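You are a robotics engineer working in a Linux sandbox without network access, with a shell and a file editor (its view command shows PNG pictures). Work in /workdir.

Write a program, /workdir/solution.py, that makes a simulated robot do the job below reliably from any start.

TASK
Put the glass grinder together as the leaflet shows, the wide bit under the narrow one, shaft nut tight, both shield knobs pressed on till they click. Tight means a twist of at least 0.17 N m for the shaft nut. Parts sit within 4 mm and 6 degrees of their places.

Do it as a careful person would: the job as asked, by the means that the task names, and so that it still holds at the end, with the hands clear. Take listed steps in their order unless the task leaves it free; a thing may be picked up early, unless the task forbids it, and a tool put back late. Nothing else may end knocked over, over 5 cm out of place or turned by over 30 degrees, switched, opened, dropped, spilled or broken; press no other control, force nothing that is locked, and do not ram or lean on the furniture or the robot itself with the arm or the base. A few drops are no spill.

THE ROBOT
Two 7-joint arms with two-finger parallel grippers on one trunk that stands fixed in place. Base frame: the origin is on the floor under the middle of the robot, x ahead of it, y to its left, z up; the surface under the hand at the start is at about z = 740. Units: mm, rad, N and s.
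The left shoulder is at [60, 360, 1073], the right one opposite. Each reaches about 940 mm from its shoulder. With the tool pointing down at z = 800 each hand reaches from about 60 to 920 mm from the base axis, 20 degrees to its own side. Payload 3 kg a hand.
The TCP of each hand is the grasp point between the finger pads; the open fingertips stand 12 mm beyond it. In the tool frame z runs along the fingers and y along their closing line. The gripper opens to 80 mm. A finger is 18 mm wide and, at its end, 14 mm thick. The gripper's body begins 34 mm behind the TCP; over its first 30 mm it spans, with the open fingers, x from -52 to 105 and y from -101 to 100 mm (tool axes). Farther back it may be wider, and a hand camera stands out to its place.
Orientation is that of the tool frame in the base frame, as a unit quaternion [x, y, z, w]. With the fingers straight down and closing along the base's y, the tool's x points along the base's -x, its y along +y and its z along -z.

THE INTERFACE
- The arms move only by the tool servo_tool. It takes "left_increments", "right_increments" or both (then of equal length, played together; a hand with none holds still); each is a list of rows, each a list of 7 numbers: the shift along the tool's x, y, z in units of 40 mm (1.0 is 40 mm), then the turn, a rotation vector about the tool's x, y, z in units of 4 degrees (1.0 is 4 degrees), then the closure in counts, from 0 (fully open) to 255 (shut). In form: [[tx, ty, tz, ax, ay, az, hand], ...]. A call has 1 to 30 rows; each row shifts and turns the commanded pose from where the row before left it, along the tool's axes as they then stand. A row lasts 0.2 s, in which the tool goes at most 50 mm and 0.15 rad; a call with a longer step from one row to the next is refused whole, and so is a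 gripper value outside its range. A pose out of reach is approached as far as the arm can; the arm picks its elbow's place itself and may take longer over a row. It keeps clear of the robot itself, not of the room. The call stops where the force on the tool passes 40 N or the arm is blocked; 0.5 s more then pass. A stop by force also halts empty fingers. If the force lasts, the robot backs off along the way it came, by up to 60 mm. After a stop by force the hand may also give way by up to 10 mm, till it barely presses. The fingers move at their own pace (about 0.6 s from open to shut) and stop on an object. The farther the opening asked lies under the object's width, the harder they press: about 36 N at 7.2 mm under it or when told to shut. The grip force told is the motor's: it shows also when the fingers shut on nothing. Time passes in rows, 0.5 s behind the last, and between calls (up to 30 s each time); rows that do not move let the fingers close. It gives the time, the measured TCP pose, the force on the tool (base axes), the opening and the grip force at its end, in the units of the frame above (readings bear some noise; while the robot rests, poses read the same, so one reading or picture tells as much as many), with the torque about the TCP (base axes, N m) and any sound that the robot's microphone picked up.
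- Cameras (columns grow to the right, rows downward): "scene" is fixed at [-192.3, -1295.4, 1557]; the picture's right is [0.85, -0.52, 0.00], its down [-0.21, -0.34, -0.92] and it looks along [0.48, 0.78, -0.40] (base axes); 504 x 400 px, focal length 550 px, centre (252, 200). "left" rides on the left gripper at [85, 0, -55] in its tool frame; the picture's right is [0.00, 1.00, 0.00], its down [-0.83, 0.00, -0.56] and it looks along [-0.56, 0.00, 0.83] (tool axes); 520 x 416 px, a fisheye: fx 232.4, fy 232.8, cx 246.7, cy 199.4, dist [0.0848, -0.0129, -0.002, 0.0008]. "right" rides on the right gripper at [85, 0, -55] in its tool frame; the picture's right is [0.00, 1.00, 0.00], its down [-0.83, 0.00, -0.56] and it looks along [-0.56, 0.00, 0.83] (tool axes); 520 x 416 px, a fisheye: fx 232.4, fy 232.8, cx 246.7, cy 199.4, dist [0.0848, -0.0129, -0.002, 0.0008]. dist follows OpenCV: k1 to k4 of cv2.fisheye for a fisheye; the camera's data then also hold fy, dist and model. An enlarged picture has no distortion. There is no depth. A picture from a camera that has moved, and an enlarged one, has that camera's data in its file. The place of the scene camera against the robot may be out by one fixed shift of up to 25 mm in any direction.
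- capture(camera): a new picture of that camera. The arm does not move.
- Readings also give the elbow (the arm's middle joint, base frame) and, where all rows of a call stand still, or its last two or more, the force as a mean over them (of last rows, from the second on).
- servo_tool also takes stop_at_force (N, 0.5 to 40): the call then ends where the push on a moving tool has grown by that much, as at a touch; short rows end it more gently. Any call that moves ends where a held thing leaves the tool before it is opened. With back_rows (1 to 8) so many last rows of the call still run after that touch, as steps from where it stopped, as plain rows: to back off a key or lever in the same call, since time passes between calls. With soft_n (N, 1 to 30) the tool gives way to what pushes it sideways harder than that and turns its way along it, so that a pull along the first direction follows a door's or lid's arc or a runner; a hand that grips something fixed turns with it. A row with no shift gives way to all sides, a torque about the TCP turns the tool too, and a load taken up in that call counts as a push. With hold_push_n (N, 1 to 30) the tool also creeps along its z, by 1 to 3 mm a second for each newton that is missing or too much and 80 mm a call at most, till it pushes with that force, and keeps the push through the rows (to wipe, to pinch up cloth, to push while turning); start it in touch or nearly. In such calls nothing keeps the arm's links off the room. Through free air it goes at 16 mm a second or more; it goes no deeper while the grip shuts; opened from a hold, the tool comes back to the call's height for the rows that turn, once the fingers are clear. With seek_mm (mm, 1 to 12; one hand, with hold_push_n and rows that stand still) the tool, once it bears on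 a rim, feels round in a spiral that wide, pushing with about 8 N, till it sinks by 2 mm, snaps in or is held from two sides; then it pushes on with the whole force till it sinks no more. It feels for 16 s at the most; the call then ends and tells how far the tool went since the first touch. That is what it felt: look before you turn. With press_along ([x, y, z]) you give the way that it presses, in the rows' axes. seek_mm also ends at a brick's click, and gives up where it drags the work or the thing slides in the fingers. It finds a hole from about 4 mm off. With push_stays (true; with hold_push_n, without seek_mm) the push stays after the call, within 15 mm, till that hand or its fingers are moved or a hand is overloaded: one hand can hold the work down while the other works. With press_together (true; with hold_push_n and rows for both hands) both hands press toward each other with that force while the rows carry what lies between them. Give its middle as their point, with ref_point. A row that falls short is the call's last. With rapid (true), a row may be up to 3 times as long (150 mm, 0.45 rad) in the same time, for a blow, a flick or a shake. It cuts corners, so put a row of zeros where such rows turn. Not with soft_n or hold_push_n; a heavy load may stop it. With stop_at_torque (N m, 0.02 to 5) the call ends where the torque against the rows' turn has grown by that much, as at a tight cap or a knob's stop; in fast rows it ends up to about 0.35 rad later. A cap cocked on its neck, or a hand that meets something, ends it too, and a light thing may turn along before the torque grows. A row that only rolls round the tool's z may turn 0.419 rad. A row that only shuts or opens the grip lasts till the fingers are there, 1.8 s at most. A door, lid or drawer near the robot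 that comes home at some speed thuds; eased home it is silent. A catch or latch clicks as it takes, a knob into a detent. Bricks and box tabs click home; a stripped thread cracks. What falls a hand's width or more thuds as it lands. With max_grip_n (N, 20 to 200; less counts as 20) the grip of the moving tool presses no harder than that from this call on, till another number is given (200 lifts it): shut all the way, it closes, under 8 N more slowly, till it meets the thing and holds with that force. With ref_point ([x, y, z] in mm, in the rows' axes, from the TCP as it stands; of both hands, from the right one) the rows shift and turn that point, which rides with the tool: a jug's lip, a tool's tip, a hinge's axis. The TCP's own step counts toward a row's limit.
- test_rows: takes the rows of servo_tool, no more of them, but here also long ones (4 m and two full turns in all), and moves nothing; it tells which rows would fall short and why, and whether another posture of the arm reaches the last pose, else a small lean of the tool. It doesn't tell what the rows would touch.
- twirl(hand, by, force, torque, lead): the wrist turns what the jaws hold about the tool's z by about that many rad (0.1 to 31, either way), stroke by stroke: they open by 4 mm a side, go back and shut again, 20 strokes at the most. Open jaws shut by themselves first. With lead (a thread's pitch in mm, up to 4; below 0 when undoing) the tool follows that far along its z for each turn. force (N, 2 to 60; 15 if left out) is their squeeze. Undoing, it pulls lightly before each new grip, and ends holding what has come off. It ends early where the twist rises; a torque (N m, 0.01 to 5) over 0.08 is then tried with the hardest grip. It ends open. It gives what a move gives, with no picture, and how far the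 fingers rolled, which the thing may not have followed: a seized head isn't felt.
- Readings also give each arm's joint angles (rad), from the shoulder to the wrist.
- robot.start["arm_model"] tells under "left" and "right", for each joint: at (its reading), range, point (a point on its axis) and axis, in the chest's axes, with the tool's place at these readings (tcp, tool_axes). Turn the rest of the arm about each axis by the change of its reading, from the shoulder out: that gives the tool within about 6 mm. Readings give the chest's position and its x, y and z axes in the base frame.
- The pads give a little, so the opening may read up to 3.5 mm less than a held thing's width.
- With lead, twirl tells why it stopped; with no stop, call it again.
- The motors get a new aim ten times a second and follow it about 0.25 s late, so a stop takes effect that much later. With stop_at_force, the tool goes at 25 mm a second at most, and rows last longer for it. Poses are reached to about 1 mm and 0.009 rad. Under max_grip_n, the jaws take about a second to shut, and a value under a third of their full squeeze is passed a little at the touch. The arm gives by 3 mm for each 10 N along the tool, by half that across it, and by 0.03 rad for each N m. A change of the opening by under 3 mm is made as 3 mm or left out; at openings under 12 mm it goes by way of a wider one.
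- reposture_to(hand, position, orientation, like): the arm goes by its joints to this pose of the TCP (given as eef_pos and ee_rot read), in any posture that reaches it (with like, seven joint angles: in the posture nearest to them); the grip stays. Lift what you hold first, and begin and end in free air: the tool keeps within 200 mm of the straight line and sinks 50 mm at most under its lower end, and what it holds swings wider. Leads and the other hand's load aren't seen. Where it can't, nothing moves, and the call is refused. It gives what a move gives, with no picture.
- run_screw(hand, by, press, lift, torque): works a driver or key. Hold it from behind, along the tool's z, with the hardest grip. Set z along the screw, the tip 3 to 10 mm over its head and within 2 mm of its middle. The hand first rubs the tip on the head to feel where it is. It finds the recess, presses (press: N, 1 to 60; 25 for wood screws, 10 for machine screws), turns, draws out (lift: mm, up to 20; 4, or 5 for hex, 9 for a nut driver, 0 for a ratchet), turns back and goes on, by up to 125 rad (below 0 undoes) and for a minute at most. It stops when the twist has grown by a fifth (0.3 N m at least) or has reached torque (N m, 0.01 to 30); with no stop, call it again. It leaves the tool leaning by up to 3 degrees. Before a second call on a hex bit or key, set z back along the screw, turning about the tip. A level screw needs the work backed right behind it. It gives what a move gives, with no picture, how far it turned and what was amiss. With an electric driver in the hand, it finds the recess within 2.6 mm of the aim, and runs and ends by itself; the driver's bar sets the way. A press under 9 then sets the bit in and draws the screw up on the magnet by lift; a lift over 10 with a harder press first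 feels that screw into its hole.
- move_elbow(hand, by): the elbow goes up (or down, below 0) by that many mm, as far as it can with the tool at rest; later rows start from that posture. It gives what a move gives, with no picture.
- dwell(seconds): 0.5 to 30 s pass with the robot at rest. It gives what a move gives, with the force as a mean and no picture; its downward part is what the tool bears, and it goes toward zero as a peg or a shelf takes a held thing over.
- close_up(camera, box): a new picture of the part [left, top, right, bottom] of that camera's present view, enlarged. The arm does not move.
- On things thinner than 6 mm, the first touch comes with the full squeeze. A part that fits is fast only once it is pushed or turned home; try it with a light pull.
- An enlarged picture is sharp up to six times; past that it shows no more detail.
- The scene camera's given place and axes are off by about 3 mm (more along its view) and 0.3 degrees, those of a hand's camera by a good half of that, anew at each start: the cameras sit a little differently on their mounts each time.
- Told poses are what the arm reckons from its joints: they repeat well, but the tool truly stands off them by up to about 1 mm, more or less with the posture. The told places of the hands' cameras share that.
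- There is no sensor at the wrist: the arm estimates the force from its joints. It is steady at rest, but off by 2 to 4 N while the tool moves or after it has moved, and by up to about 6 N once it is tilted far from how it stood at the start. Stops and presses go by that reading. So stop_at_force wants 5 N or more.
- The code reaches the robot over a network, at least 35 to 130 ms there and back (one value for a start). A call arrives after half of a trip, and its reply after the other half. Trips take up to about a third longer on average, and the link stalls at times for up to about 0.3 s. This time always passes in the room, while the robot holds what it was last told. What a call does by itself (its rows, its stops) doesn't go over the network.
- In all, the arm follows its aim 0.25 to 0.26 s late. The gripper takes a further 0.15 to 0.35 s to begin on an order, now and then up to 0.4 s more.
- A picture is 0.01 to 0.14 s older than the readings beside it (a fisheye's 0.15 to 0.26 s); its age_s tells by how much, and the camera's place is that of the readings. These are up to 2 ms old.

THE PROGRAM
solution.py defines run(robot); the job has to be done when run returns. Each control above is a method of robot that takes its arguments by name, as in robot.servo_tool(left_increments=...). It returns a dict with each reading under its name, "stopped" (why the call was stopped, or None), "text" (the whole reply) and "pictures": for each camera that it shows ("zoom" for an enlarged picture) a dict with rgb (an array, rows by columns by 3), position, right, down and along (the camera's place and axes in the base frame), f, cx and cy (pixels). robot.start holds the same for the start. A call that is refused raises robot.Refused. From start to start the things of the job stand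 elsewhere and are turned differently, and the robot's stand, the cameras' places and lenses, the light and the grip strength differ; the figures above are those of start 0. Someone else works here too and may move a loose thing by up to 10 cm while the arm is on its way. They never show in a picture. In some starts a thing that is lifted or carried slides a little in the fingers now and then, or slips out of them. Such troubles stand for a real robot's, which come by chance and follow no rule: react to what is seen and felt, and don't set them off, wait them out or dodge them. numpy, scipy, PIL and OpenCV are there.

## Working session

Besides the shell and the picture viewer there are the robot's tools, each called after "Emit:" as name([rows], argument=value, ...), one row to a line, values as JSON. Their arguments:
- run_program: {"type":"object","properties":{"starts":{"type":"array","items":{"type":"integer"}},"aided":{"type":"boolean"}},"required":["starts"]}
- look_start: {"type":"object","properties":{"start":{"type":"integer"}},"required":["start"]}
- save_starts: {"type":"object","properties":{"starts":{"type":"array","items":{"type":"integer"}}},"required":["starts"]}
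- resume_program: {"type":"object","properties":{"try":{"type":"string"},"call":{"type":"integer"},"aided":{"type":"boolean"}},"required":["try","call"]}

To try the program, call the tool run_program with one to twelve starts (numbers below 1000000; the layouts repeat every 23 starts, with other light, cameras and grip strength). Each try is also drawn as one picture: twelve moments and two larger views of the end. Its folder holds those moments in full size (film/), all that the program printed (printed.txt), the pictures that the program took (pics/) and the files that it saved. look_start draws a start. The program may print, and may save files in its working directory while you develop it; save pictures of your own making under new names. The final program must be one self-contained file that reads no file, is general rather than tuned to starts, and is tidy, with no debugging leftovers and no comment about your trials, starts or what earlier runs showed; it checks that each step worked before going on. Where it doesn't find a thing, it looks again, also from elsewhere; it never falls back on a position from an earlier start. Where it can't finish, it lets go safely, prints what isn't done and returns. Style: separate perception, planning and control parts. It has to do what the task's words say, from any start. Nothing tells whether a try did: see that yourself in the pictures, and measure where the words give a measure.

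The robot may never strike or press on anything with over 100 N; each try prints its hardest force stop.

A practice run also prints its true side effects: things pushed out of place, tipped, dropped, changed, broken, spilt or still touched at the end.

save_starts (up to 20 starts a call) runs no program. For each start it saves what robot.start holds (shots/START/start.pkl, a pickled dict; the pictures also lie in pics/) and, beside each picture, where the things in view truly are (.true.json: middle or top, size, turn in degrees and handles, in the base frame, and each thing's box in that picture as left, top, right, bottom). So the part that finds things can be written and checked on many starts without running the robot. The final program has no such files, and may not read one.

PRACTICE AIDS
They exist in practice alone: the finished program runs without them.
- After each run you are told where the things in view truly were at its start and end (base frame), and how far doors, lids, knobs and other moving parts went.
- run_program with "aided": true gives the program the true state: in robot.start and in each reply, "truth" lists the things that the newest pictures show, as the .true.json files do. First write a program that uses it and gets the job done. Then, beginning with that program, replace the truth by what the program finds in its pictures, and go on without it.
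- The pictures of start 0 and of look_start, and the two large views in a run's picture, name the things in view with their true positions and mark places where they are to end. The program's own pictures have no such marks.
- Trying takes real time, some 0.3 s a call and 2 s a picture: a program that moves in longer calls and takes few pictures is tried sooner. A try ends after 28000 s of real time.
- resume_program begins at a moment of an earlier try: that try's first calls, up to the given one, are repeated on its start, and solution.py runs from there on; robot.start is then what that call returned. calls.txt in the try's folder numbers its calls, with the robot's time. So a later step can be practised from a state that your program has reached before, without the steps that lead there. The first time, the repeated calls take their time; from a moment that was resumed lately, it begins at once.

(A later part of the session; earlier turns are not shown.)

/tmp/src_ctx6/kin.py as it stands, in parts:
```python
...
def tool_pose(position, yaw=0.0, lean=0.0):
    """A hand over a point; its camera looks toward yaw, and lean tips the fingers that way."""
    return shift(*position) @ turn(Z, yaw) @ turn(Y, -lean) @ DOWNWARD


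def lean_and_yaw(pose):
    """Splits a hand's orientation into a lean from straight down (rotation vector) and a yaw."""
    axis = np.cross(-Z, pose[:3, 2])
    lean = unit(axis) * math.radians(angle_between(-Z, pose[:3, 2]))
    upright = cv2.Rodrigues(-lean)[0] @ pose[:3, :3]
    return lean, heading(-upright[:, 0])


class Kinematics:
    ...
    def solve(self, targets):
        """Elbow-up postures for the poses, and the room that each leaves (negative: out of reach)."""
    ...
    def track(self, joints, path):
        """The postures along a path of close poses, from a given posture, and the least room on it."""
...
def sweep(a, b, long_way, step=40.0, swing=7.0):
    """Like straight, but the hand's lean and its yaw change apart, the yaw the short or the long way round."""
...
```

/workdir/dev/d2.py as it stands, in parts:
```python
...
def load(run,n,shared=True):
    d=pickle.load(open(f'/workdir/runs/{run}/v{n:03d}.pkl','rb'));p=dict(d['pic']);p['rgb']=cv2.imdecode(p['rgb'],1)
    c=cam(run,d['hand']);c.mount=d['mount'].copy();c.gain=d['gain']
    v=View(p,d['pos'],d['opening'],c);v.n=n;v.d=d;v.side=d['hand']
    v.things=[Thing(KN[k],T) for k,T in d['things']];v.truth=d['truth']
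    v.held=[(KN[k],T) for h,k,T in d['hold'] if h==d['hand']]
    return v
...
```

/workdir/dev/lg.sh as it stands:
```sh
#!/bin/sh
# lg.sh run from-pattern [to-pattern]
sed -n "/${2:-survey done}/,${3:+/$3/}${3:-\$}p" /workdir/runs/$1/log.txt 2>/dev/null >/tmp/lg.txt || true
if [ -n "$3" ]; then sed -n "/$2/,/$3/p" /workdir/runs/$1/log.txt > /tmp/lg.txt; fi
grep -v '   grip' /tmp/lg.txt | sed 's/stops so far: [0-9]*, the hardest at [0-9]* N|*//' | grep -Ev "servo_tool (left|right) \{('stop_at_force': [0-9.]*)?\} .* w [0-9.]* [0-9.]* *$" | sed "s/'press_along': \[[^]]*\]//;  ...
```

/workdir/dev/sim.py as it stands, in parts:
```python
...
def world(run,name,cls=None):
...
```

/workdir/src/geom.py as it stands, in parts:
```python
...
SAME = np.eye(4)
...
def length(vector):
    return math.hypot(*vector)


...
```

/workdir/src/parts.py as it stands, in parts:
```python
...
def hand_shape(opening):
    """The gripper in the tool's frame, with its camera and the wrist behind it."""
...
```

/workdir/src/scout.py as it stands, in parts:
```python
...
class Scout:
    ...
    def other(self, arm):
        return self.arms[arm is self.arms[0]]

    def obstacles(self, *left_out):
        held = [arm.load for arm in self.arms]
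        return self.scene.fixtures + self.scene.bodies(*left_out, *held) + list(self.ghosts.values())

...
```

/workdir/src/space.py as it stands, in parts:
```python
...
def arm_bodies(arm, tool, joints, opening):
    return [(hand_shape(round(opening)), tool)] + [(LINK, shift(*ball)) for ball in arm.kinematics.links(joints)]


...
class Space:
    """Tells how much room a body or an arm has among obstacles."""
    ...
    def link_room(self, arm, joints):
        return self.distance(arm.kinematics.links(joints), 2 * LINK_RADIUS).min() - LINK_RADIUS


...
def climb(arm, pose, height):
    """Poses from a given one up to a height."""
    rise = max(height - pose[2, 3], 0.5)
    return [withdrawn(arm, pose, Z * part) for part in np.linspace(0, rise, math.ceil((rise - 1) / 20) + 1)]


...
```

```bash
cd /workdir; cat src/space.py; sed -n '/^def agreement/,/^def scan/p' src/vision.py; sed -n '/def hides/,/^    def /p' src/geom.py; sed -n '/def box/,/^    def /p' src/geom.py
```

```text
from kin import *

# ======================================================================
# PLANNING: free space, paths and viewpoints
# ======================================================================

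LINK_RADIUS = 60.0
LINK = Shape(15.0).turned([(0, -50), (LINK_RADIUS, -50), (LINK_RADIUS, 50), (0, 50)], weight=0)
FULL_STRETCH = 712.0
CRUISING = 50.0
MAP_CORNER, MAP_CELL, MAP_SIZE = np.array([200.0, -700.0]), 2.0, (520, 880)


def parking_pose(arm):
    return tool_pose((420, 480 * arm.side, 1100))


def arm_bodies(arm, tool, joints, opening):
    return [(hand_shape(round(opening)), tool)] + [(LINK, shift(*ball)) for ball in arm.kinematics.links(joints)]


@functools.lru_cache(60)
def relief(shape, *numbers):
    """The window of the height map that a body covers, and its heights there; the numbers are its pose."""
    pose = np.reshape(numbers, (4, 4))
    middle, half = shape.extent(pose)[:, :2]
    window = tuple(map(slice, *(np.clip((middle + side * half - MAP_CORNER) // MAP_CELL + (side > 0), 0, MAP_SIZE).astype(int)
                                for side in SIDES)))
    cells = (np.moveaxis(np.mgrid[window], 0, -1) + 0.5) * MAP_CELL + MAP_CORNER
    return window, np.array([shape.tops(pose, np.pad(row, ((0, 0), (0, 1)))) for row in cells], np.float32).reshape(cells.shape[:2])


class Space:
    """Tells how much room a body or an arm has among obstacles."""

    def __init__(self, bodies):
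        self.bodies = list(bodies)
        self.middles, self.halves = np.stack([shape.extent(pose) for shape, pose in self.bodies], 1)

    def above_table(self):
        return Space(itertools.compress(self.bodies, self.middles[:, 2] > TABLE))

    def nearby(self, middle, half, margin):
        """The obstacles that may lie within a margin of an upright box, the nearest first."""
        gaps = (abs(self.middles - middle) - self.halves - half).max(1)
        return [self.bodies[k] for k in np.argsort(gaps)[:(gaps < margin).sum()]]

    def room(self, shape, pose, cap, least=-np.inf):
        """The gap to the nearest obstacle, up to cap; it gives up once that is under least."""
        for body in self.nearby(*shape.extent(pose), cap):
            cap = clearance(shape, pose, *body, cap)
            if cap < least:
                break
        return cap

    def distance(self, points, cap):
        bodies = self.nearby((points.max(0) + points.min(0)) / 2, np.ptp(points, axis=0) / 2, cap)
        distances = (shape.distance(carry(inverse(pose), points), cap) for shape, pose in bodies)
        return functools.reduce(np.minimum, distances, np.full(len(points), cap))

    def heights(self):
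        heights = np.zeros(MAP_SIZE, np.float32)
        for shape, pose in self.bodies:
            window, tops = relief(shape, *pose.ravel())
            heights[window] = np.maximum(heights[window], tops)
        return heights

    def is_under(self, shape, poses):
        """A quick, rough test for many poses of a body: do the obstacles stay below it?"""
        left = np.arange(len(poses))
        for stride in (97, 23, 5):
            points, kept = shape.skin[::stride].T, [left[:0]]
            for batch in np.array_split(left, len(left) * points.size // 300000 + 1):
                x, y, z = (poses[batch, :3, :3] @ points + poses[batch, :3, 3:]).swapaxes(0, 1)
                cells = [((values - low) / MAP_CELL).astype(int) for values, low in zip((x, y), MAP_CORNER)]
                kept.append(batch[(self.heights.take(cells[0] * MAP_SIZE[1] + cells[1], mode="clip") < z).all(1)])
            left = np.concatenate(kept)
        return np.isin(np.arange(len(poses)), left)

    def link_room(self, arm, joints):
        return self.distance(arm.kinematics.links(joints), 2 * LINK_RADIUS).min() - LINK_RADIUS


def reach_cost(arm, tools):
    """A first price for poses of the hand by their lean and by the arm's stretch; infinite out of reach."""
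    lean = np.degrees(np.arccos(np.clip(-tools[..., 2, 2], -1, 1)))
    stretch = arm.kinematics.stretch(tools)
    cost = (lean / 45) ** 2 + np.maximum(0, (stretch - FULL_STRETCH + 50) / 50) ** 2
    return np.where((stretch < FULL_STRETCH) & (lean < 100), cost, np.inf)


def joint_cost(spare):
    return np.where(spare > 0.12, 2 * np.maximum(0, 1 - spare / 0.6) ** 2, np.inf)


def withdrawn(arm, pose, offset):
    """A pose of the hand shifted, and drawn toward the shoulder where that would take it out of reach."""
    most = max(FULL_STRETCH - 12, arm.kinematics.stretch(pose))
    inward = unit((arm.kinematics.shoulder - pose[:3, 3]) * (1, 1, 0))
    pose = moved(pose, offset)
    return moved(pose, inward * max(0.0, 1.1 * (arm.kinematics.stretch(pose) - most)))


def climb(arm, pose, height):
    """Poses from a given one up to a height."""
    rise = max(height - pose[2, 3], 0.5)
    return [withdrawn(arm, pose, Z * part) for part in np.linspace(0, rise, math.ceil((rise - 1) / 20) + 1)]


def find_path(arm, target, space):
    """A way for a hand and its load: the legs of poses up and across, and the one down to the target; or None."""
    start = arm.pose
    shapes = [(hand_shape(round(arm.opening)), SAME)] + ([(arm.load.kind.shape, arm.hold)] if arm.load else [])
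    corners = np.vstack([carry(own, shape.corners) for shape, own in shapes])

    def is_free(poses, margin):
        return all(space.room(shape, pose @ own, margin, margin) >= margin for shape, own in shapes
                   for pose in poses[len(poses) // 2::-1] + poses[len(poses) // 2 + 1:])

    def is_high(poses):
        return all(carry(pose, corners)[:, 2].min() > TABLE + CRUISING for pose in poses)

    def is_in_reach(poses):
        postures, spare = arm.kinematics.track(arm.joints, poses)
        return spare > 0.03 and all(space.link_room(arm, joints) > 0 for joints in postures[1::2])

    if arm.kinematics.solve([target])[1][0] < 0:
        return None
    is_short = gap(start, target)[0] < 40 and gap(start, target)[1] < 15
    lowest = min(start[2, 3], target[2, 3])
    middle = np.array([520.0, 250.0 * arm.side, 1050.0])
    detours = [[]] + [[tool_pose(middle, yaw * arm.side)] for yaw in (-60, -130, 10)]
    for detour, rise in itertools.product(detours, (0, 25, 55, 90, 130, 180, 240, 310)):
        up, down = climb(arm, start, lowest + rise), climb(arm, target, lowest + rise)[::-1]
        stops, up, down = [up[-1], *detour, down[0]], up[1:], down[1:]
        for long_ways in itertools.product((False, True), repeat=len(stops) - 1):
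            across = [sweep(a, b, long_way) for a, b, long_way in zip(stops, stops[1:], long_ways)]
            way = sum(across, [])
            if ((is_free(way, 2) if is_short else is_high(way) and is_free(stops[:1] + way, 22))
                    and is_free(up[1:] + down[:-1], 0) and is_in_reach(up[1::2] + way + down[::-2][::-1])):
                return [up, *across], down
    return None


def find_viewpoint(arms, centre, radius, space, blockers, earlier):
    """An arm and a pose from which its camera sees a ball well, and from another side than the earlier eyes."""
    probes = centre + np.vstack([ring(6) * radius * 0.5, Z * 0])
    options = []
    for arm in arms:
        for farther, lean, yaw in itertools.product((1.0, 1.4, 2.0), (-22, 0, 18), range(0, 360, 20)):
            tool = tool_pose((0, 0, 0), yaw, lean)
            camera = tool @ arm.camera.mount
            eye = centre - camera[:3, 2] * (165 + 1.1 * radius) * farther
            tool = moved(tool, eye - camera[:3, 3])
            alike = sum(max(0.0, 1 - angle_between(eye - centre, other - centre) / 55) ** 2 for other in earlier)
            distance, angle = gap(arm.pose, tool)
            cost = reach_cost(arm, tool) + 1.5 * (farther - 1) + 8 * alike + distance / 700 + angle / 300
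            options.append((float(cost), arm, tool, eye))
    best = (np.inf, None, None)
    for cost, arm, tool, eye in sorted(options, key=lambda option: option[0]):
        if cost >= best[0]:
            break
        hidden = np.zeros(len(probes), bool)
        for shape, pose in blockers:
            hidden |= shape.hides(carry(inverse(pose), probes), carry(inverse(pose), eye))
        cost += 8 * hidden.mean()
        if cost >= best[0] or space.room(hand_shape(round(arm.opening)), tool, 28, 27) < 27:
            continue
        (joints,), (spare,) = arm.kinematics.solve([tool])
        cost += joint_cost(spare)
        if cost < best[0] and space.link_room(arm, joints) > 15:
            best = (cost, arm, tool)
    return best[1:]
def agreement(kind, pose, views, blockers):
    """How well the pictures bear out a pose, from 0 to 1, by its edges and by its colour ending at them."""
    met, coloured, seen, rim = 0.0, 0.0, 0.0, 0.0
    for view in views:
        tracing = Tracing(kind.shape, pose, view, blockers)
        if not tracing:
            continue
        pixels, normals, _ = view.normals(carry(pose, tracing.points), tracing.outward @ pose[:3, :3].T)
        slack = 0.6 + 0.3 * tracing.scale
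        offsets, strength = view.nearest_edges(pixels, normals, max(2, round(2 * slack)))
        weights = tracing.share * balanced(tracing.weights, normals)
        met += weights @ (ramp(strength, 0.018, 0.02) * np.exp(-0.5 * (offsets / slack) ** 2))
        inside, outside = (sample(view.mask(kind.colour), pixels + side * normals * (tracing.scale + 1)) for side in SIDES)
        coloured += (weights * tracing.contour) @ (inside * (1 - 0.7 * outside))
        seen, rim = seen + tracing.share, rim + weights @ tracing.contour
    colour = (coloured / (rim + 1e-9) + 0.01) / (kind.coloured + 0.01)
    return met / max(seen, 0.35 * len(views)) * (0.3 + 0.7 * min(1.0, colour))


def scan(kind, poses, offsets, views, blockers, step):
    def hides(self, points, eye, lead=2.0):
        """For each point (own frame): does this body stand between it and the eye, the eye's own case left aside?"""
        hidden = np.zeros(len(points), bool)
        if not len(points):
            return hidden
        near = ((self.cases[:, 0] < np.maximum(points.max(0), eye))
                & (self.cases[:, 1] > np.minimum(points.min(0), eye))).all(1)
        rays = eye - points
        far = np.sqrt(dot(rays, rays))
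        for enter, leave in self.crossings(points, rays / far[:, None], near):
            hidden |= (np.maximum(enter, lead) < np.minimum(leave, far - 28)).any(0)
        return hidden

    def tops(self, pose, points):
    def box(self, xs, ys, zs, rounding=0.0, weight=1.0, foot=0.5):
        """A box between the given bounds; foot weighs the edges on which it stands."""
        bounds = np.sort(np.array([xs, ys, zs], float), axis=1).T
        self.boxes = np.vstack([self.boxes, [bounds]])
        for axis, si, sj in itertools.product(range(3), (0, 1), (0, 1)):
            i, j = (axis + 1) % 3, (axis + 2) % 3
            first, second = np.eye(3)[i] * (2 * si - 1), np.eye(3)[j] * (2 * sj - 1)
            a, b = ends = bounds.copy()
            ends[:, i], ends[:, j] = bounds[si, i], bounds[sj, j]
            self.skin = np.vstack([self.skin, np.linspace(a, b, math.ceil(length(b - a) / (2 * self.spacing)) + 1)])
            inward, along = -rounding * (first + second), rounding * np.eye(3)[axis]
            share = foot if first[2] + second[2] < 0 else 1.0
            self.line(a + inward + along, b + inward - along, first, second, rounding, 0, weight * share)
        return self

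    def turned(self, profile, at=(0, 0), weight=1.0, foot=0.5):
```

```bash
cd /workdir/dev; grep -h "MISHAP the left arm did not\|NO PATH" -B1 ../runs/038_start4/log.txt | cut -c1-300 | head -20; cat sim.py; sed -n '/^def reach_cost/,$p' ../src/kin.py; for r in 0 4 10 12 17 21; do awk '/===== wick/,/===== wide bit/' ../runs/038_start$r/log.txt | grep "grip" | awk '{printf "%s/%s ", $5,$6}'; echo -n " | "; awk '/===== shaft seal/,/===== filler/' ../runs/038_start$r/log.txt | grep "  grip" | awk '{printf "%s/%s ", $5,$6}'; echo; done
```

```text
[76 c309 t518]    servo_tool left {'hold_push_n': 28, 'press_along': [0.03629228544040431, -0.05433647230749087, 0.9978629253533223]} [697.8, 196.2, 867.1] F [-14.7, 4.5, 26.4] w 22.8 44.4 
[76 c311 t523] MISHAP the left arm did not get through: out of reach
--
[177 c966 t1654] route eye shield [558. 655. 749.] ('0.6', 'left', '[554. 658. 759.] yaw 152 lean 15', 'direct [698. 200. 947.] yaw 86 lean 15') 0.3s
[177 c966 t1654] NO PATH nopath966.pkl left [553.73 657.71 809.22] 0.3s
--
[177 c966 t1654] route eye shield [558. 655. 749.] ('0.7', 'left', '[569. 650. 759.] yaw 152 lean 15', 'direct [697. 183. 947.] yaw 86 lean 15') 0.3s
[177 c966 t1654] NO PATH nopath966.pkl left [568.8  649.84 809.22] 0.3s
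--
[192 c1055 t1818]    servo_tool left {} [703.2, 191.7, 950.9] F [-1.8, 1.0, 25.9] w 11.5 43.6 stops so far: 1, the hardest at 41 N
[192 c1055 t1818] MISHAP the left arm did not get through: out of reach
# offline worlds from dumped states
from d2 import *
import time
class FakeRobot:
    class Refused(Exception): pass
    def __init__(s,run,readings=None):
        st=pickle.load(open(f'/workdir/runs/{run}/start.pkl','rb'));st['pictures']=pickle.load(open('/workdir/shots/0/start.pkl','rb'))['pictures']
        if readings: st.update(readings)
        s.start=st
def walls(scene,high):
    far,left=scene.high=np.array(high)
    for xs, ys, zs in (((far, far + 200), (-1500, left + 200), (0, 2500)), ((-500, far), (left, left + 200), (0, 2500)),((240, far), (-1500, left), (TABLE - 200, TABLE))):
        scene.fixtures.append((Shape(400).box(xs, ys, zs, weight=0), SAME))
def world(run,name,cls=None):
    d=pickle.load(open(f'/workdir/runs/{run}/{name}','rb'))
    w=(cls or Scout)(FakeRobot(run,d.get('readings')))
    for k,T in d['things']: w.scene.add(KN[k],T)
    walls(w.scene,d['high'])
    for t in w.scene.of_kind(LEAFLET): w.scene.fixtures.append(leaflet_stand(t))
    for a,m in zip(w.arms,d['mounts']): a.camera.mount=m
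    for a,l in zip(w.arms,d.get('loads',[None,None])):
        if l: a.load,a.hold=w.scene.things[l[0]],l[1]
    return w,d
 | 22.8/3.9 22.8/3.3 22.8/3.8 22.8/3.6 22.3/0.3 
21.0/3.2 21.0/3.3 21.0/3.3 21.0/3.5  | 22.8/4.3 22.8/4.6 22.8/4.9 22.8/4.5 23.4/8.8 
21.0/4.0 21.0/4.0 21.0/3.2 21.0/3.7  | 22.8/3.7 22.8/4.2 22.8/4.2 22.8/3.7 23.1/5.2 
16.6/20.0 20.6/0.0 20.4/4.6 20.4/4.6 20.4/5.0 20.4/5.1 16.6/19.5 20.6/0.1 16.6/19.7 21.2/3.0 21.2/3.2 21.2/3.7  | 22.8/3.9 22.8/3.7 22.8/3.7 22.8/3.8 21.6/32.0 
 | 22.6/1.7 22.6/1.6 22.4/1.5 22.1/1.2 22.1/1.0 22.1/0.2 
13.2/4.5 13.2/4.3 13.2/3.9 21.1/3.0 20.8/2.4 20.8/2.9 20.8/2.7 20.8/3.3  | 22.4/1.8 22.4/1.0 22.4/1.2 22.8/4.5 22.8/3.9 22.8/3.8 22.8/4.8 22.1/2.2 
```

```bash
cd /workdir/dev; cat > np.py <<'E'
from sim import *
import space as SP
run,name=sys.argv[1:3]
w,d=world(run,name)
arm=w.arms[d['arm']!='left'];target=d['target'];other=w.other(arm)
bodies=w.obstacles()+arm_bodies(other,other.pose,other.joints,other.opening);space=Space(bodies)
def tl(tool):
    l,y=lean_and_yaw(tool);return '%s yaw %.0f lean %.0f'%(tool[:3,3].round(),y,np.degrees(length(l)))
print(tl(arm.pose),arm.joints,'->',tl(target),arm.kinematics.solve([target]),arm.opening)
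shapes=[(hand_shape(round(arm.opening)),SAME)]+([(arm.load.kind.shape,arm.hold)] if arm.load else [])
room=lambda poses:min([space.room(s,p@o,40) for s,o in shapes for p in poses] or [99])
start=arm.pose;lowest=min(start[2,3],target[2,3])
middle=np.array([520.0,250.0*arm.side,1050.0])
for detour,rise in itertools.product([[]]+[[tool_pose(middle,yaw*arm.side)] for yaw in (-60,-130,10)][:int(sys.argv[3]) if sys.argv[3:] else 0],(0,25,55,90,130,180,240,310)):
    up,down=climb(arm,start,lowest+rise),climb(arm,target,lowest+rise)[::-1]
    stops,up,down=[up[-1],*detour,down[0]],up[1:],down[1:]
    for lw in itertools.product((False,True),repeat=len(stops)-1):
        way=sum([sweep(a,b,l) for a,b,l in zip(stops,stops[1:],lw)],[])
        post,spare=arm.kinematics.track(arm.joints,up[1::2]+way+down[::-2][::-1])
        print(len(detour),rise,lw,'way %.1f ends %.1f spare %.2f link %.0f'%(room(stops[:1]+way),room(up[1:]+down[:-1]),spare,min([space.link_room(arm,j) for j in post[1::2]] or [99])))
E
python3 np.py 038_start4 nopath966.pkl; python3 np.py 038_start21 nopath951.pkl; python3 np.py 038_start0 nopath451.pkl | head -8; cat ../src/kin.py
```

```text
[ 577.  547. 1028.] yaw 100 lean 0 [-0.46  0.05  0.11  2.12 -0.01  0.97  1.4 ] -> [569. 650. 809.] yaw 152 lean 15 (array([[-0.56,  0.51,  0.04,  2.14,  0.55,  0.4 ,  1.64]]), array([0.44])) 21.0
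0 0 (False,) way 21.5 ends 99.0 spare 0.39 link 60
0 0 (True,) way 21.5 ends 99.0 spare -0.04 link 39
0 25 (False,) way 21.5 ends 21.5 spare 0.37 link 60
0 25 (True,) way 21.5 ends 21.5 spare -0.02 link 57
0 55 (False,) way 21.5 ends 21.5 spare 0.34 link 60
0 55 (True,) way 21.5 ends 21.5 spare -0.00 link 60
0 90 (False,) way 21.5 ends 21.5 spare 0.30 link 60
0 90 (True,) way 21.5 ends 21.5 spare -0.07 link 60
0 130 (False,) way 21.5 ends 21.5 spare 0.26 link 60
0 130 (True,) way 21.5 ends 21.5 spare -0.10 link 60
0 180 (False,) way 21.5 ends 21.5 spare 0.21 link 60
0 180 (True,) way 21.5 ends 21.5 spare -0.11 link 60
0 240 (False,) way 21.5 ends 21.5 spare 0.16 link 60
0 240 (True,) way 21.5 ends 21.5 spare -0.10 link 60
0 310 (False,) way 21.5 ends 21.5 spare 0.12 link 60
0 310 (True,) way 21.5 ends 21.5 spare -0.06 link 60
[649. 660. 805.] yaw 15 lean 1 [-0.35  0.72 -0.13  1.75  0.14  0.69 -0.3 ] -> [660. 179. 987.] yaw -20 lean 1 (array([[ 0.29,  0.32,  0.  ,  1.85,  0.01,  0.98, -0.06]]), array([1.18])) 11.6
0 0 (False,) way 16.0 ends 99.0 spare 1.00 link 60
0 0 (True,) way 1.4 ends 99.0 spare -0.03 link 60
0 25 (False,) way 17.9 ends 21.7 spare 1.01 link 60
0 25 (True,) way 10.6 ends 21.7 spare -0.06 link 60
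0 55 (False,) way 20.2 ends 21.7 spare 1.01 link 60
0 55 (True,) way 12.0 ends 21.7 spare -0.10 link 60
0 90 (False,) way 21.7 ends 21.7 spare 1.02 link 58
0 90 (True,) way 17.2 ends 21.7 spare -0.00 link 58
0 130 (False,) way 21.7 ends 21.7 spare 1.03 link 58
0 130 (True,) way 21.7 ends 21.7 spare -0.04 link 58
0 180 (False,) way 21.7 ends 21.7 spare 1.05 link 56
0 180 (True,) way 21.7 ends 21.7 spare -0.07 link 56
0 240 (False,) way 21.7 ends 21.7 spare 1.09 link 55
0 240 (True,) way 21.7 ends 21.7 spare -0.11 link 55
0 310 (False,) way 21.7 ends 21.7 spare 1.09 link 54
0 310 (True,) way 21.7 ends 21.7 spare -0.13 link 54
[ 750. -100. 1084.] yaw 70 lean 0 [ 0.37  0.66 -0.01  1.08  0.    1.41 -0.86] -> [ 750. -100. 1085.] yaw -110 lean 0 (array([[0.36, 0.65, 0.  , 1.09, 0.  , 1.4 , 2.28]]), array([-0.2])) 60.0
0 0 (False,) way 40.0 ends 99.0 spare -0.00 link 60
0 0 (True,) way 40.0 ends 99.0 spare -0.07 link 60
0 25 (False,) way 40.0 ends 40.0 spare -0.01 link 60
0 25 (True,) way 40.0 ends 40.0 spare -0.09 link 60
0 55 (False,) way 40.0 ends 40.0 spare -0.02 link 60
0 55 (True,) way 40.0 ends 40.0 spare -0.10 link 60
0 90 (False,) way 40.0 ends 40.0 spare -0.03 link 60
from survey import *

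# ======================================================================
# PLANNING: kinematics
# ======================================================================

DOWNWARD = turn(Y, 180)


def tool_pose(position, yaw=0.0, lean=0.0):
    """A hand over a point; its camera looks toward yaw, and lean tips the fingers that way."""
    return shift(*position) @ turn(Z, yaw) @ turn(Y, -lean) @ DOWNWARD


def lean_and_yaw(pose):
    """Splits a hand's orientation into a lean from straight down (rotation vector) and a yaw."""
    axis = np.cross(-Z, pose[:3, 2])
    lean = unit(axis) * math.radians(angle_between(-Z, pose[:3, 2]))
    upright = cv2.Rodrigues(-lean)[0] @ pose[:3, :3]
    return lean, heading(-upright[:, 0])


class Kinematics:
    """One arm's joints, for many poses at a time."""

    def __init__(self, start, hand):
        model = start["arm_model"][hand]
        chest = frame(Rotation.from_matrix(np.transpose(start["chest axes"])).as_matrix(), start["chest position"])
        self.at = np.array(model["at"])
        self.low, self.high = np.transpose(model["range"])
        self.points = carry(chest, model["point"])
        self.axes = unit(np.array(model["axis"]) @ chest[:3, :3].T)
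        self.tool = chest @ frame(Rotation.from_matrix(np.transpose(model["tool_axes"])).as_matrix(), model["tcp"])
        self.skew = np.array([np.cross(np.eye(3), axis) for axis in self.axes])
        self.shoulder = self.points[0]
        self.mirror = float(np.sign(self.axes[0, 2]))
        wrist = carry(inverse(self.tool), self.points[5])
        self.wrist_depth, self.wrist_offset = -wrist[2], length(wrist[:2])

    def forward(self, joints):
        """Tool poses, joint points and joint axes."""
        count = len(joints)
        rotation, origin = np.tile(np.eye(3), (count, 1, 1)), np.zeros((count, 3))
        points, axes = np.zeros((2, count, 7, 3))
        angles = (joints - self.at)[:, :, None, None]
        steps = np.eye(3) + np.sin(angles) * self.skew + (1 - np.cos(angles)) * (self.skew @ self.skew)
        for k in range(7):
            points[:, k] = rotation @ self.points[k] + origin
            axes[:, k] = rotation @ self.axes[k]
            rotation = rotation @ steps[:, k]
            origin = points[:, k] - rotation @ self.points[k]
        poses = np.tile(np.eye(4), (count, 1, 1))
        poses[:, :3, :3] = rotation @ self.tool[:3, :3]
        poses[:, :3, 3] = rotation @ self.tool[:3, 3] + origin
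        return poses, points, axes

    def _converge(self, targets, joints, rounds, pull):
        """Damped least squares; pull draws the elbow toward the plane above the shoulder."""
        lever = 300.0
        for _ in range(rounds):
            poses, points, axes = self.forward(joints)
            error = np.hstack([(targets[:, :3, 3] - poses[:, :3, 3]) / lever,
                               rotvec(targets[:, :3, :3] @ poses[:, :3, :3].transpose(0, 2, 1))])
            jacobian = np.concatenate([np.cross(axes, poses[:, None, :3, 3] - points) / lever, axes], 2)
            wish = np.zeros_like(joints)
            wish[:, 2] = -pull * joints[:, 2]
            rest = error - np.einsum("nji,nj->ni", jacobian, wish)
            square = jacobian.transpose(0, 2, 1) @ jacobian + 2e-3 * np.eye(6)
            step = wish + (jacobian @ np.linalg.solve(square, rest[:, :, None]))[:, :, 0]
            joints = joints + step / np.maximum(1, np.abs(step).max(1, keepdims=True) / 0.35)
            joints[:, :6] = np.clip(joints[:, :6], self.low[:6], self.high[:6])
            joints[:, 3] = np.maximum(joints[:, 3], 0.56)
        return joints, np.linalg.norm(error, axis=1) * lever

    def stretch(self, tools):
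        """How far from the shoulder the wrist has to be at least for each pose."""
        way = tools[..., :3, 3] - self.wrist_depth * tools[..., :3, 2] - self.shoulder
        along = (way * tools[..., :3, 2]).sum(-1)
        return np.hypot(along, np.sqrt(np.maximum((way ** 2).sum(-1) - along ** 2, 0)) - self.wrist_offset)

    def links(self, joints):
        """The middles of balls that fill the forearm and the wrist."""
        _, (points,), (axes,) = self.forward(np.array([joints], float))
        elbow, wrist, bulge = points[3], points[5], 68 * axes[5]
        return np.array([*np.linspace(elbow, wrist, 5), wrist + bulge, wrist - bulge, points[6]])

    def spare(self, joints):
        """How far the joints are from their ends and from a stretched elbow (rad)."""
        room = np.minimum(joints - self.low, self.high - joints)
        return np.minimum(room.min(-1), 1.5 * (joints[..., 3] - 0.56))

    def solve(self, targets):
        """Elbow-up postures for the poses, and the room that each leaves (negative: out of reach)."""
        targets = np.asarray(targets)
        way = targets[:, :3, 3] - self.shoulder
        bearing = np.arctan2(way[:, 1], way[:, 0])
        yaws = np.radians([lean_and_yaw(pose)[1] for pose in targets])
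        joints = np.tile([0.0, 0.35, 0.0, 1.8, 0.0, 1.0, 0.0], (len(targets), 1))
        joints[:, 0], joints[:, 6] = self.mirror * bearing, self.mirror * (bearing - yaws)
        joints, _ = self._converge(targets, joints, 14, 0.5)
        joints, error = self._converge(targets, joints, 8, 0.0)
        middle = (self.low[6] + self.high[6]) / 2
        joints[:, 6] = (joints[:, 6] - middle + math.pi) % (2 * math.pi) - math.pi + middle
        return joints, np.where(error < 1.0, self.spare(joints), -error / 100)

    def track(self, joints, path):
        """The postures along a path of close poses, from a given posture, and the least room on it."""
        postures, room = [], np.inf
        joints = np.array([joints], float)
        for pose in path:
            joints, error = self._converge(pose[None], joints, 4, 0.0)
            postures.append(joints[0])
            room = min(room, self.spare(joints[0]) if error[0] < 4 else -1.0)
            if room < 0:
                break
        return np.array(postures), room


def straight(a, b, step=40.0, swing=7.0):
    """Poses from a (left out) to b, at most step mm and swing degrees apart."""
    distance, angle = gap(a, b)
    count = max(1, math.ceil(distance / step), math.ceil(angle / swing))
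    return [between(a, b, (k + 1) / count) for k in range(count)]


def sweep(a, b, long_way, step=40.0, swing=7.0):
    """Like straight, but the hand's lean and its yaw change apart, the yaw the short or the long way round."""
    (lean_a, yaw_a), (lean_b, yaw_b) = lean_and_yaw(a), lean_and_yaw(b)
    change = (yaw_b - yaw_a + 180) % 360 - 180
    if long_way:
        change -= math.copysign(360, change)
    angle = abs(change) + math.degrees(length(lean_b - lean_a))
    count = max(1, math.ceil(gap(a, b)[0] / step), math.ceil(angle / swing))
    path = []
    for share in (np.arange(count) + 1) / count:
        lean = cv2.Rodrigues(lean_a + share * (lean_b - lean_a))[0]
        rotation = lean @ (turn(Z, yaw_a + share * change) @ DOWNWARD)[:3, :3]
        path.append(frame(rotation, a[:3, 3] + share * (b[:3, 3] - a[:3, 3])))
    return path
```

```bash
cd /workdir/dev; W=210 ./lg.sh 038_start12 "c384 " "c425 "| sed 's/^\[\([0-9]*\) c\([0-9]*\) t[0-9]*\]/\1 c\2/';  W=210 ./lg.sh 038_start4 "===== shaft seal" "===== filler"| sed 's/^\[\([0-9]*\) c\([0-9]*\) t[0-9]*\]/\1 c\2/' | tail -14; python3 d2.py 038_start12 3 480 90 93 94 167 170 171
```

```text
89 c384 examine wick sponge [485.2 -74.2 747.9] yaw 53.4 tilt 90.2 err [0.2 0.8 -0.1] score 0.96 1.2s
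89 c384 route wick sponge [485. -74. 748.] ('3.7', 'left', '[494. -81. 758.] yaw -36 lean 30', 'direct [681. 328. 845.] yaw -93 lean 60') 0.5s
90 c391 near wick sponge [485.1 -74.1 748.5] yaw 53.4 tilt 90.1 err [0.1 0.9 0.5] d [-0.1 0.1 0.6 -0.1 -0. -0. ] s 1.00 [89]
90 c401 left {} [492.7, -80.5, 760.0] F [-0.1, 0.7, 0.8] w 20.4 4.6 stop 1: the held thing left the tool
91 c405 held wick sponge d(tool) [-0.7 0.1 -0. 0.1 -1. -0.3] err [-0. 1.1 1.2] s 0.91 [90]
91 c405 route wick sponge [485. -74. 796.] ('2.0', 'left', '[493. -80. 807.] yaw -36 lean 30', 'direct [681. 328. 845.] yaw -93 lean 59')
93 c411 assembly d [0.9 -0.9 -0.3 -0.4 0.4 -1. ] err [0.9 -1. -0.3] s 0.16 [91, 92]
94 c412 held wick sponge d(tool) [-0.2 0. 0.3 0.1 0. 0.2] err [0.4 1.4 0. ] s 0.92 [93]
95 c416 held wick sponge d(tool) [-8.9 -0.3 5.5 0.8 -48.5 0.2] err [-0.8 -7.8 4.1] s 0.79 [94]
95 c416 assembly d [-0.8 -0. -0. -0. -0.2 0.4] err [0.1 -1. -0.3] s 0.13 [91, 92, 94]
95 c416 refit water tray [680.1 294.2 824.8] yaw -2.8 tilt 0.5 err [-0.9 0.2 -0.2] d [0.5 0.6 -0.1 -0.1 -0.1 0.5] s 0.38 [91, 92, 94]
95 c421 lowered, left -0.8
96 c425 SEATED [1.1 -0.9 4.7] s 0.25 TRUE off [2. 17. -5.] tilt 116 [95]
76 c304 left {push: 28, , 'seek_mm': 3} [698.5, 196.2, 893.2] F [1.2, 0.5, -1.1] w 22.8 44.2 went: [-0.1, 0.3, -9.9]|stop 2: sank
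76 c305 left {push: 28, , 'seek_mm': 3} [698.2, 196.5, 879.6] F [0.8, -0.4, -3.0] w 22.8 44.3 went: [-0.3, 0.1, -13.6]|stop 2: sank
76 c306 left {push: 28, , 'seek_mm': 3} [698.0, 196.2, 876.4] F [3.9, 0.9, -4.5] w 22.8 44.4 went: [-0.2, -0.2, -3.3]|stop 2: sank
76 c307 left {push: 28, , 'seek_mm': 3} [697.7, 196.0, 872.1] F [-1.5, 1.4, -4.0] w 22.8 44.0 went: [-0.3, 0.0, -3.9]|stop 2: sank
76 c308 left {push: 28, , 'seek_mm': 3} [697.7, 196.4, 868.1] F [-0.9, 0.6, -4.1] w 22.8 44.3 went: [-0.2, 0.2, -4.2]|stop 2: sank
76 c309 left {push: 28, } [697.8, 196.2, 867.1] F [-14.7, 4.5, 26.4] w 22.8 44.4 
76 c311 MISHAP the left arm did not get through: out of reach
76 c312 regrip ('left', '[698. 194. 840.] yaw -109 lean 45') 5.0s
77 c317 near shaft seal [698.9 195.7 857.7] yaw -93.1 tilt 0.4 err [-0.1 -0.3 0.7] d [0.7 -0.1 0.8 -0.1 0. 0.8] s 0.77 [76]
77 c329 left f7.0 [698.5, 195.2, 867.2] F [1.1, 0.0, 0.7] w 23.1 41.1 stop 6: force
77 c329 lowered, left 47.1
77 c330 left {push: 28, , 'seek_mm': 3} [698.6, 195.2, 839.8] F [-2.9, 0.8, 2.2] w 22.8 40.8 went: [0.4, -0.1, -27.4]|stop 2: sank
78 c334 SEATED [0.5 0.5 1.8] s 0.76 TRUE off [1. -0. 1.] tilt 0 [77]
78 c334 ===== filler block state02_334.pkl cpu 44 real 487
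```

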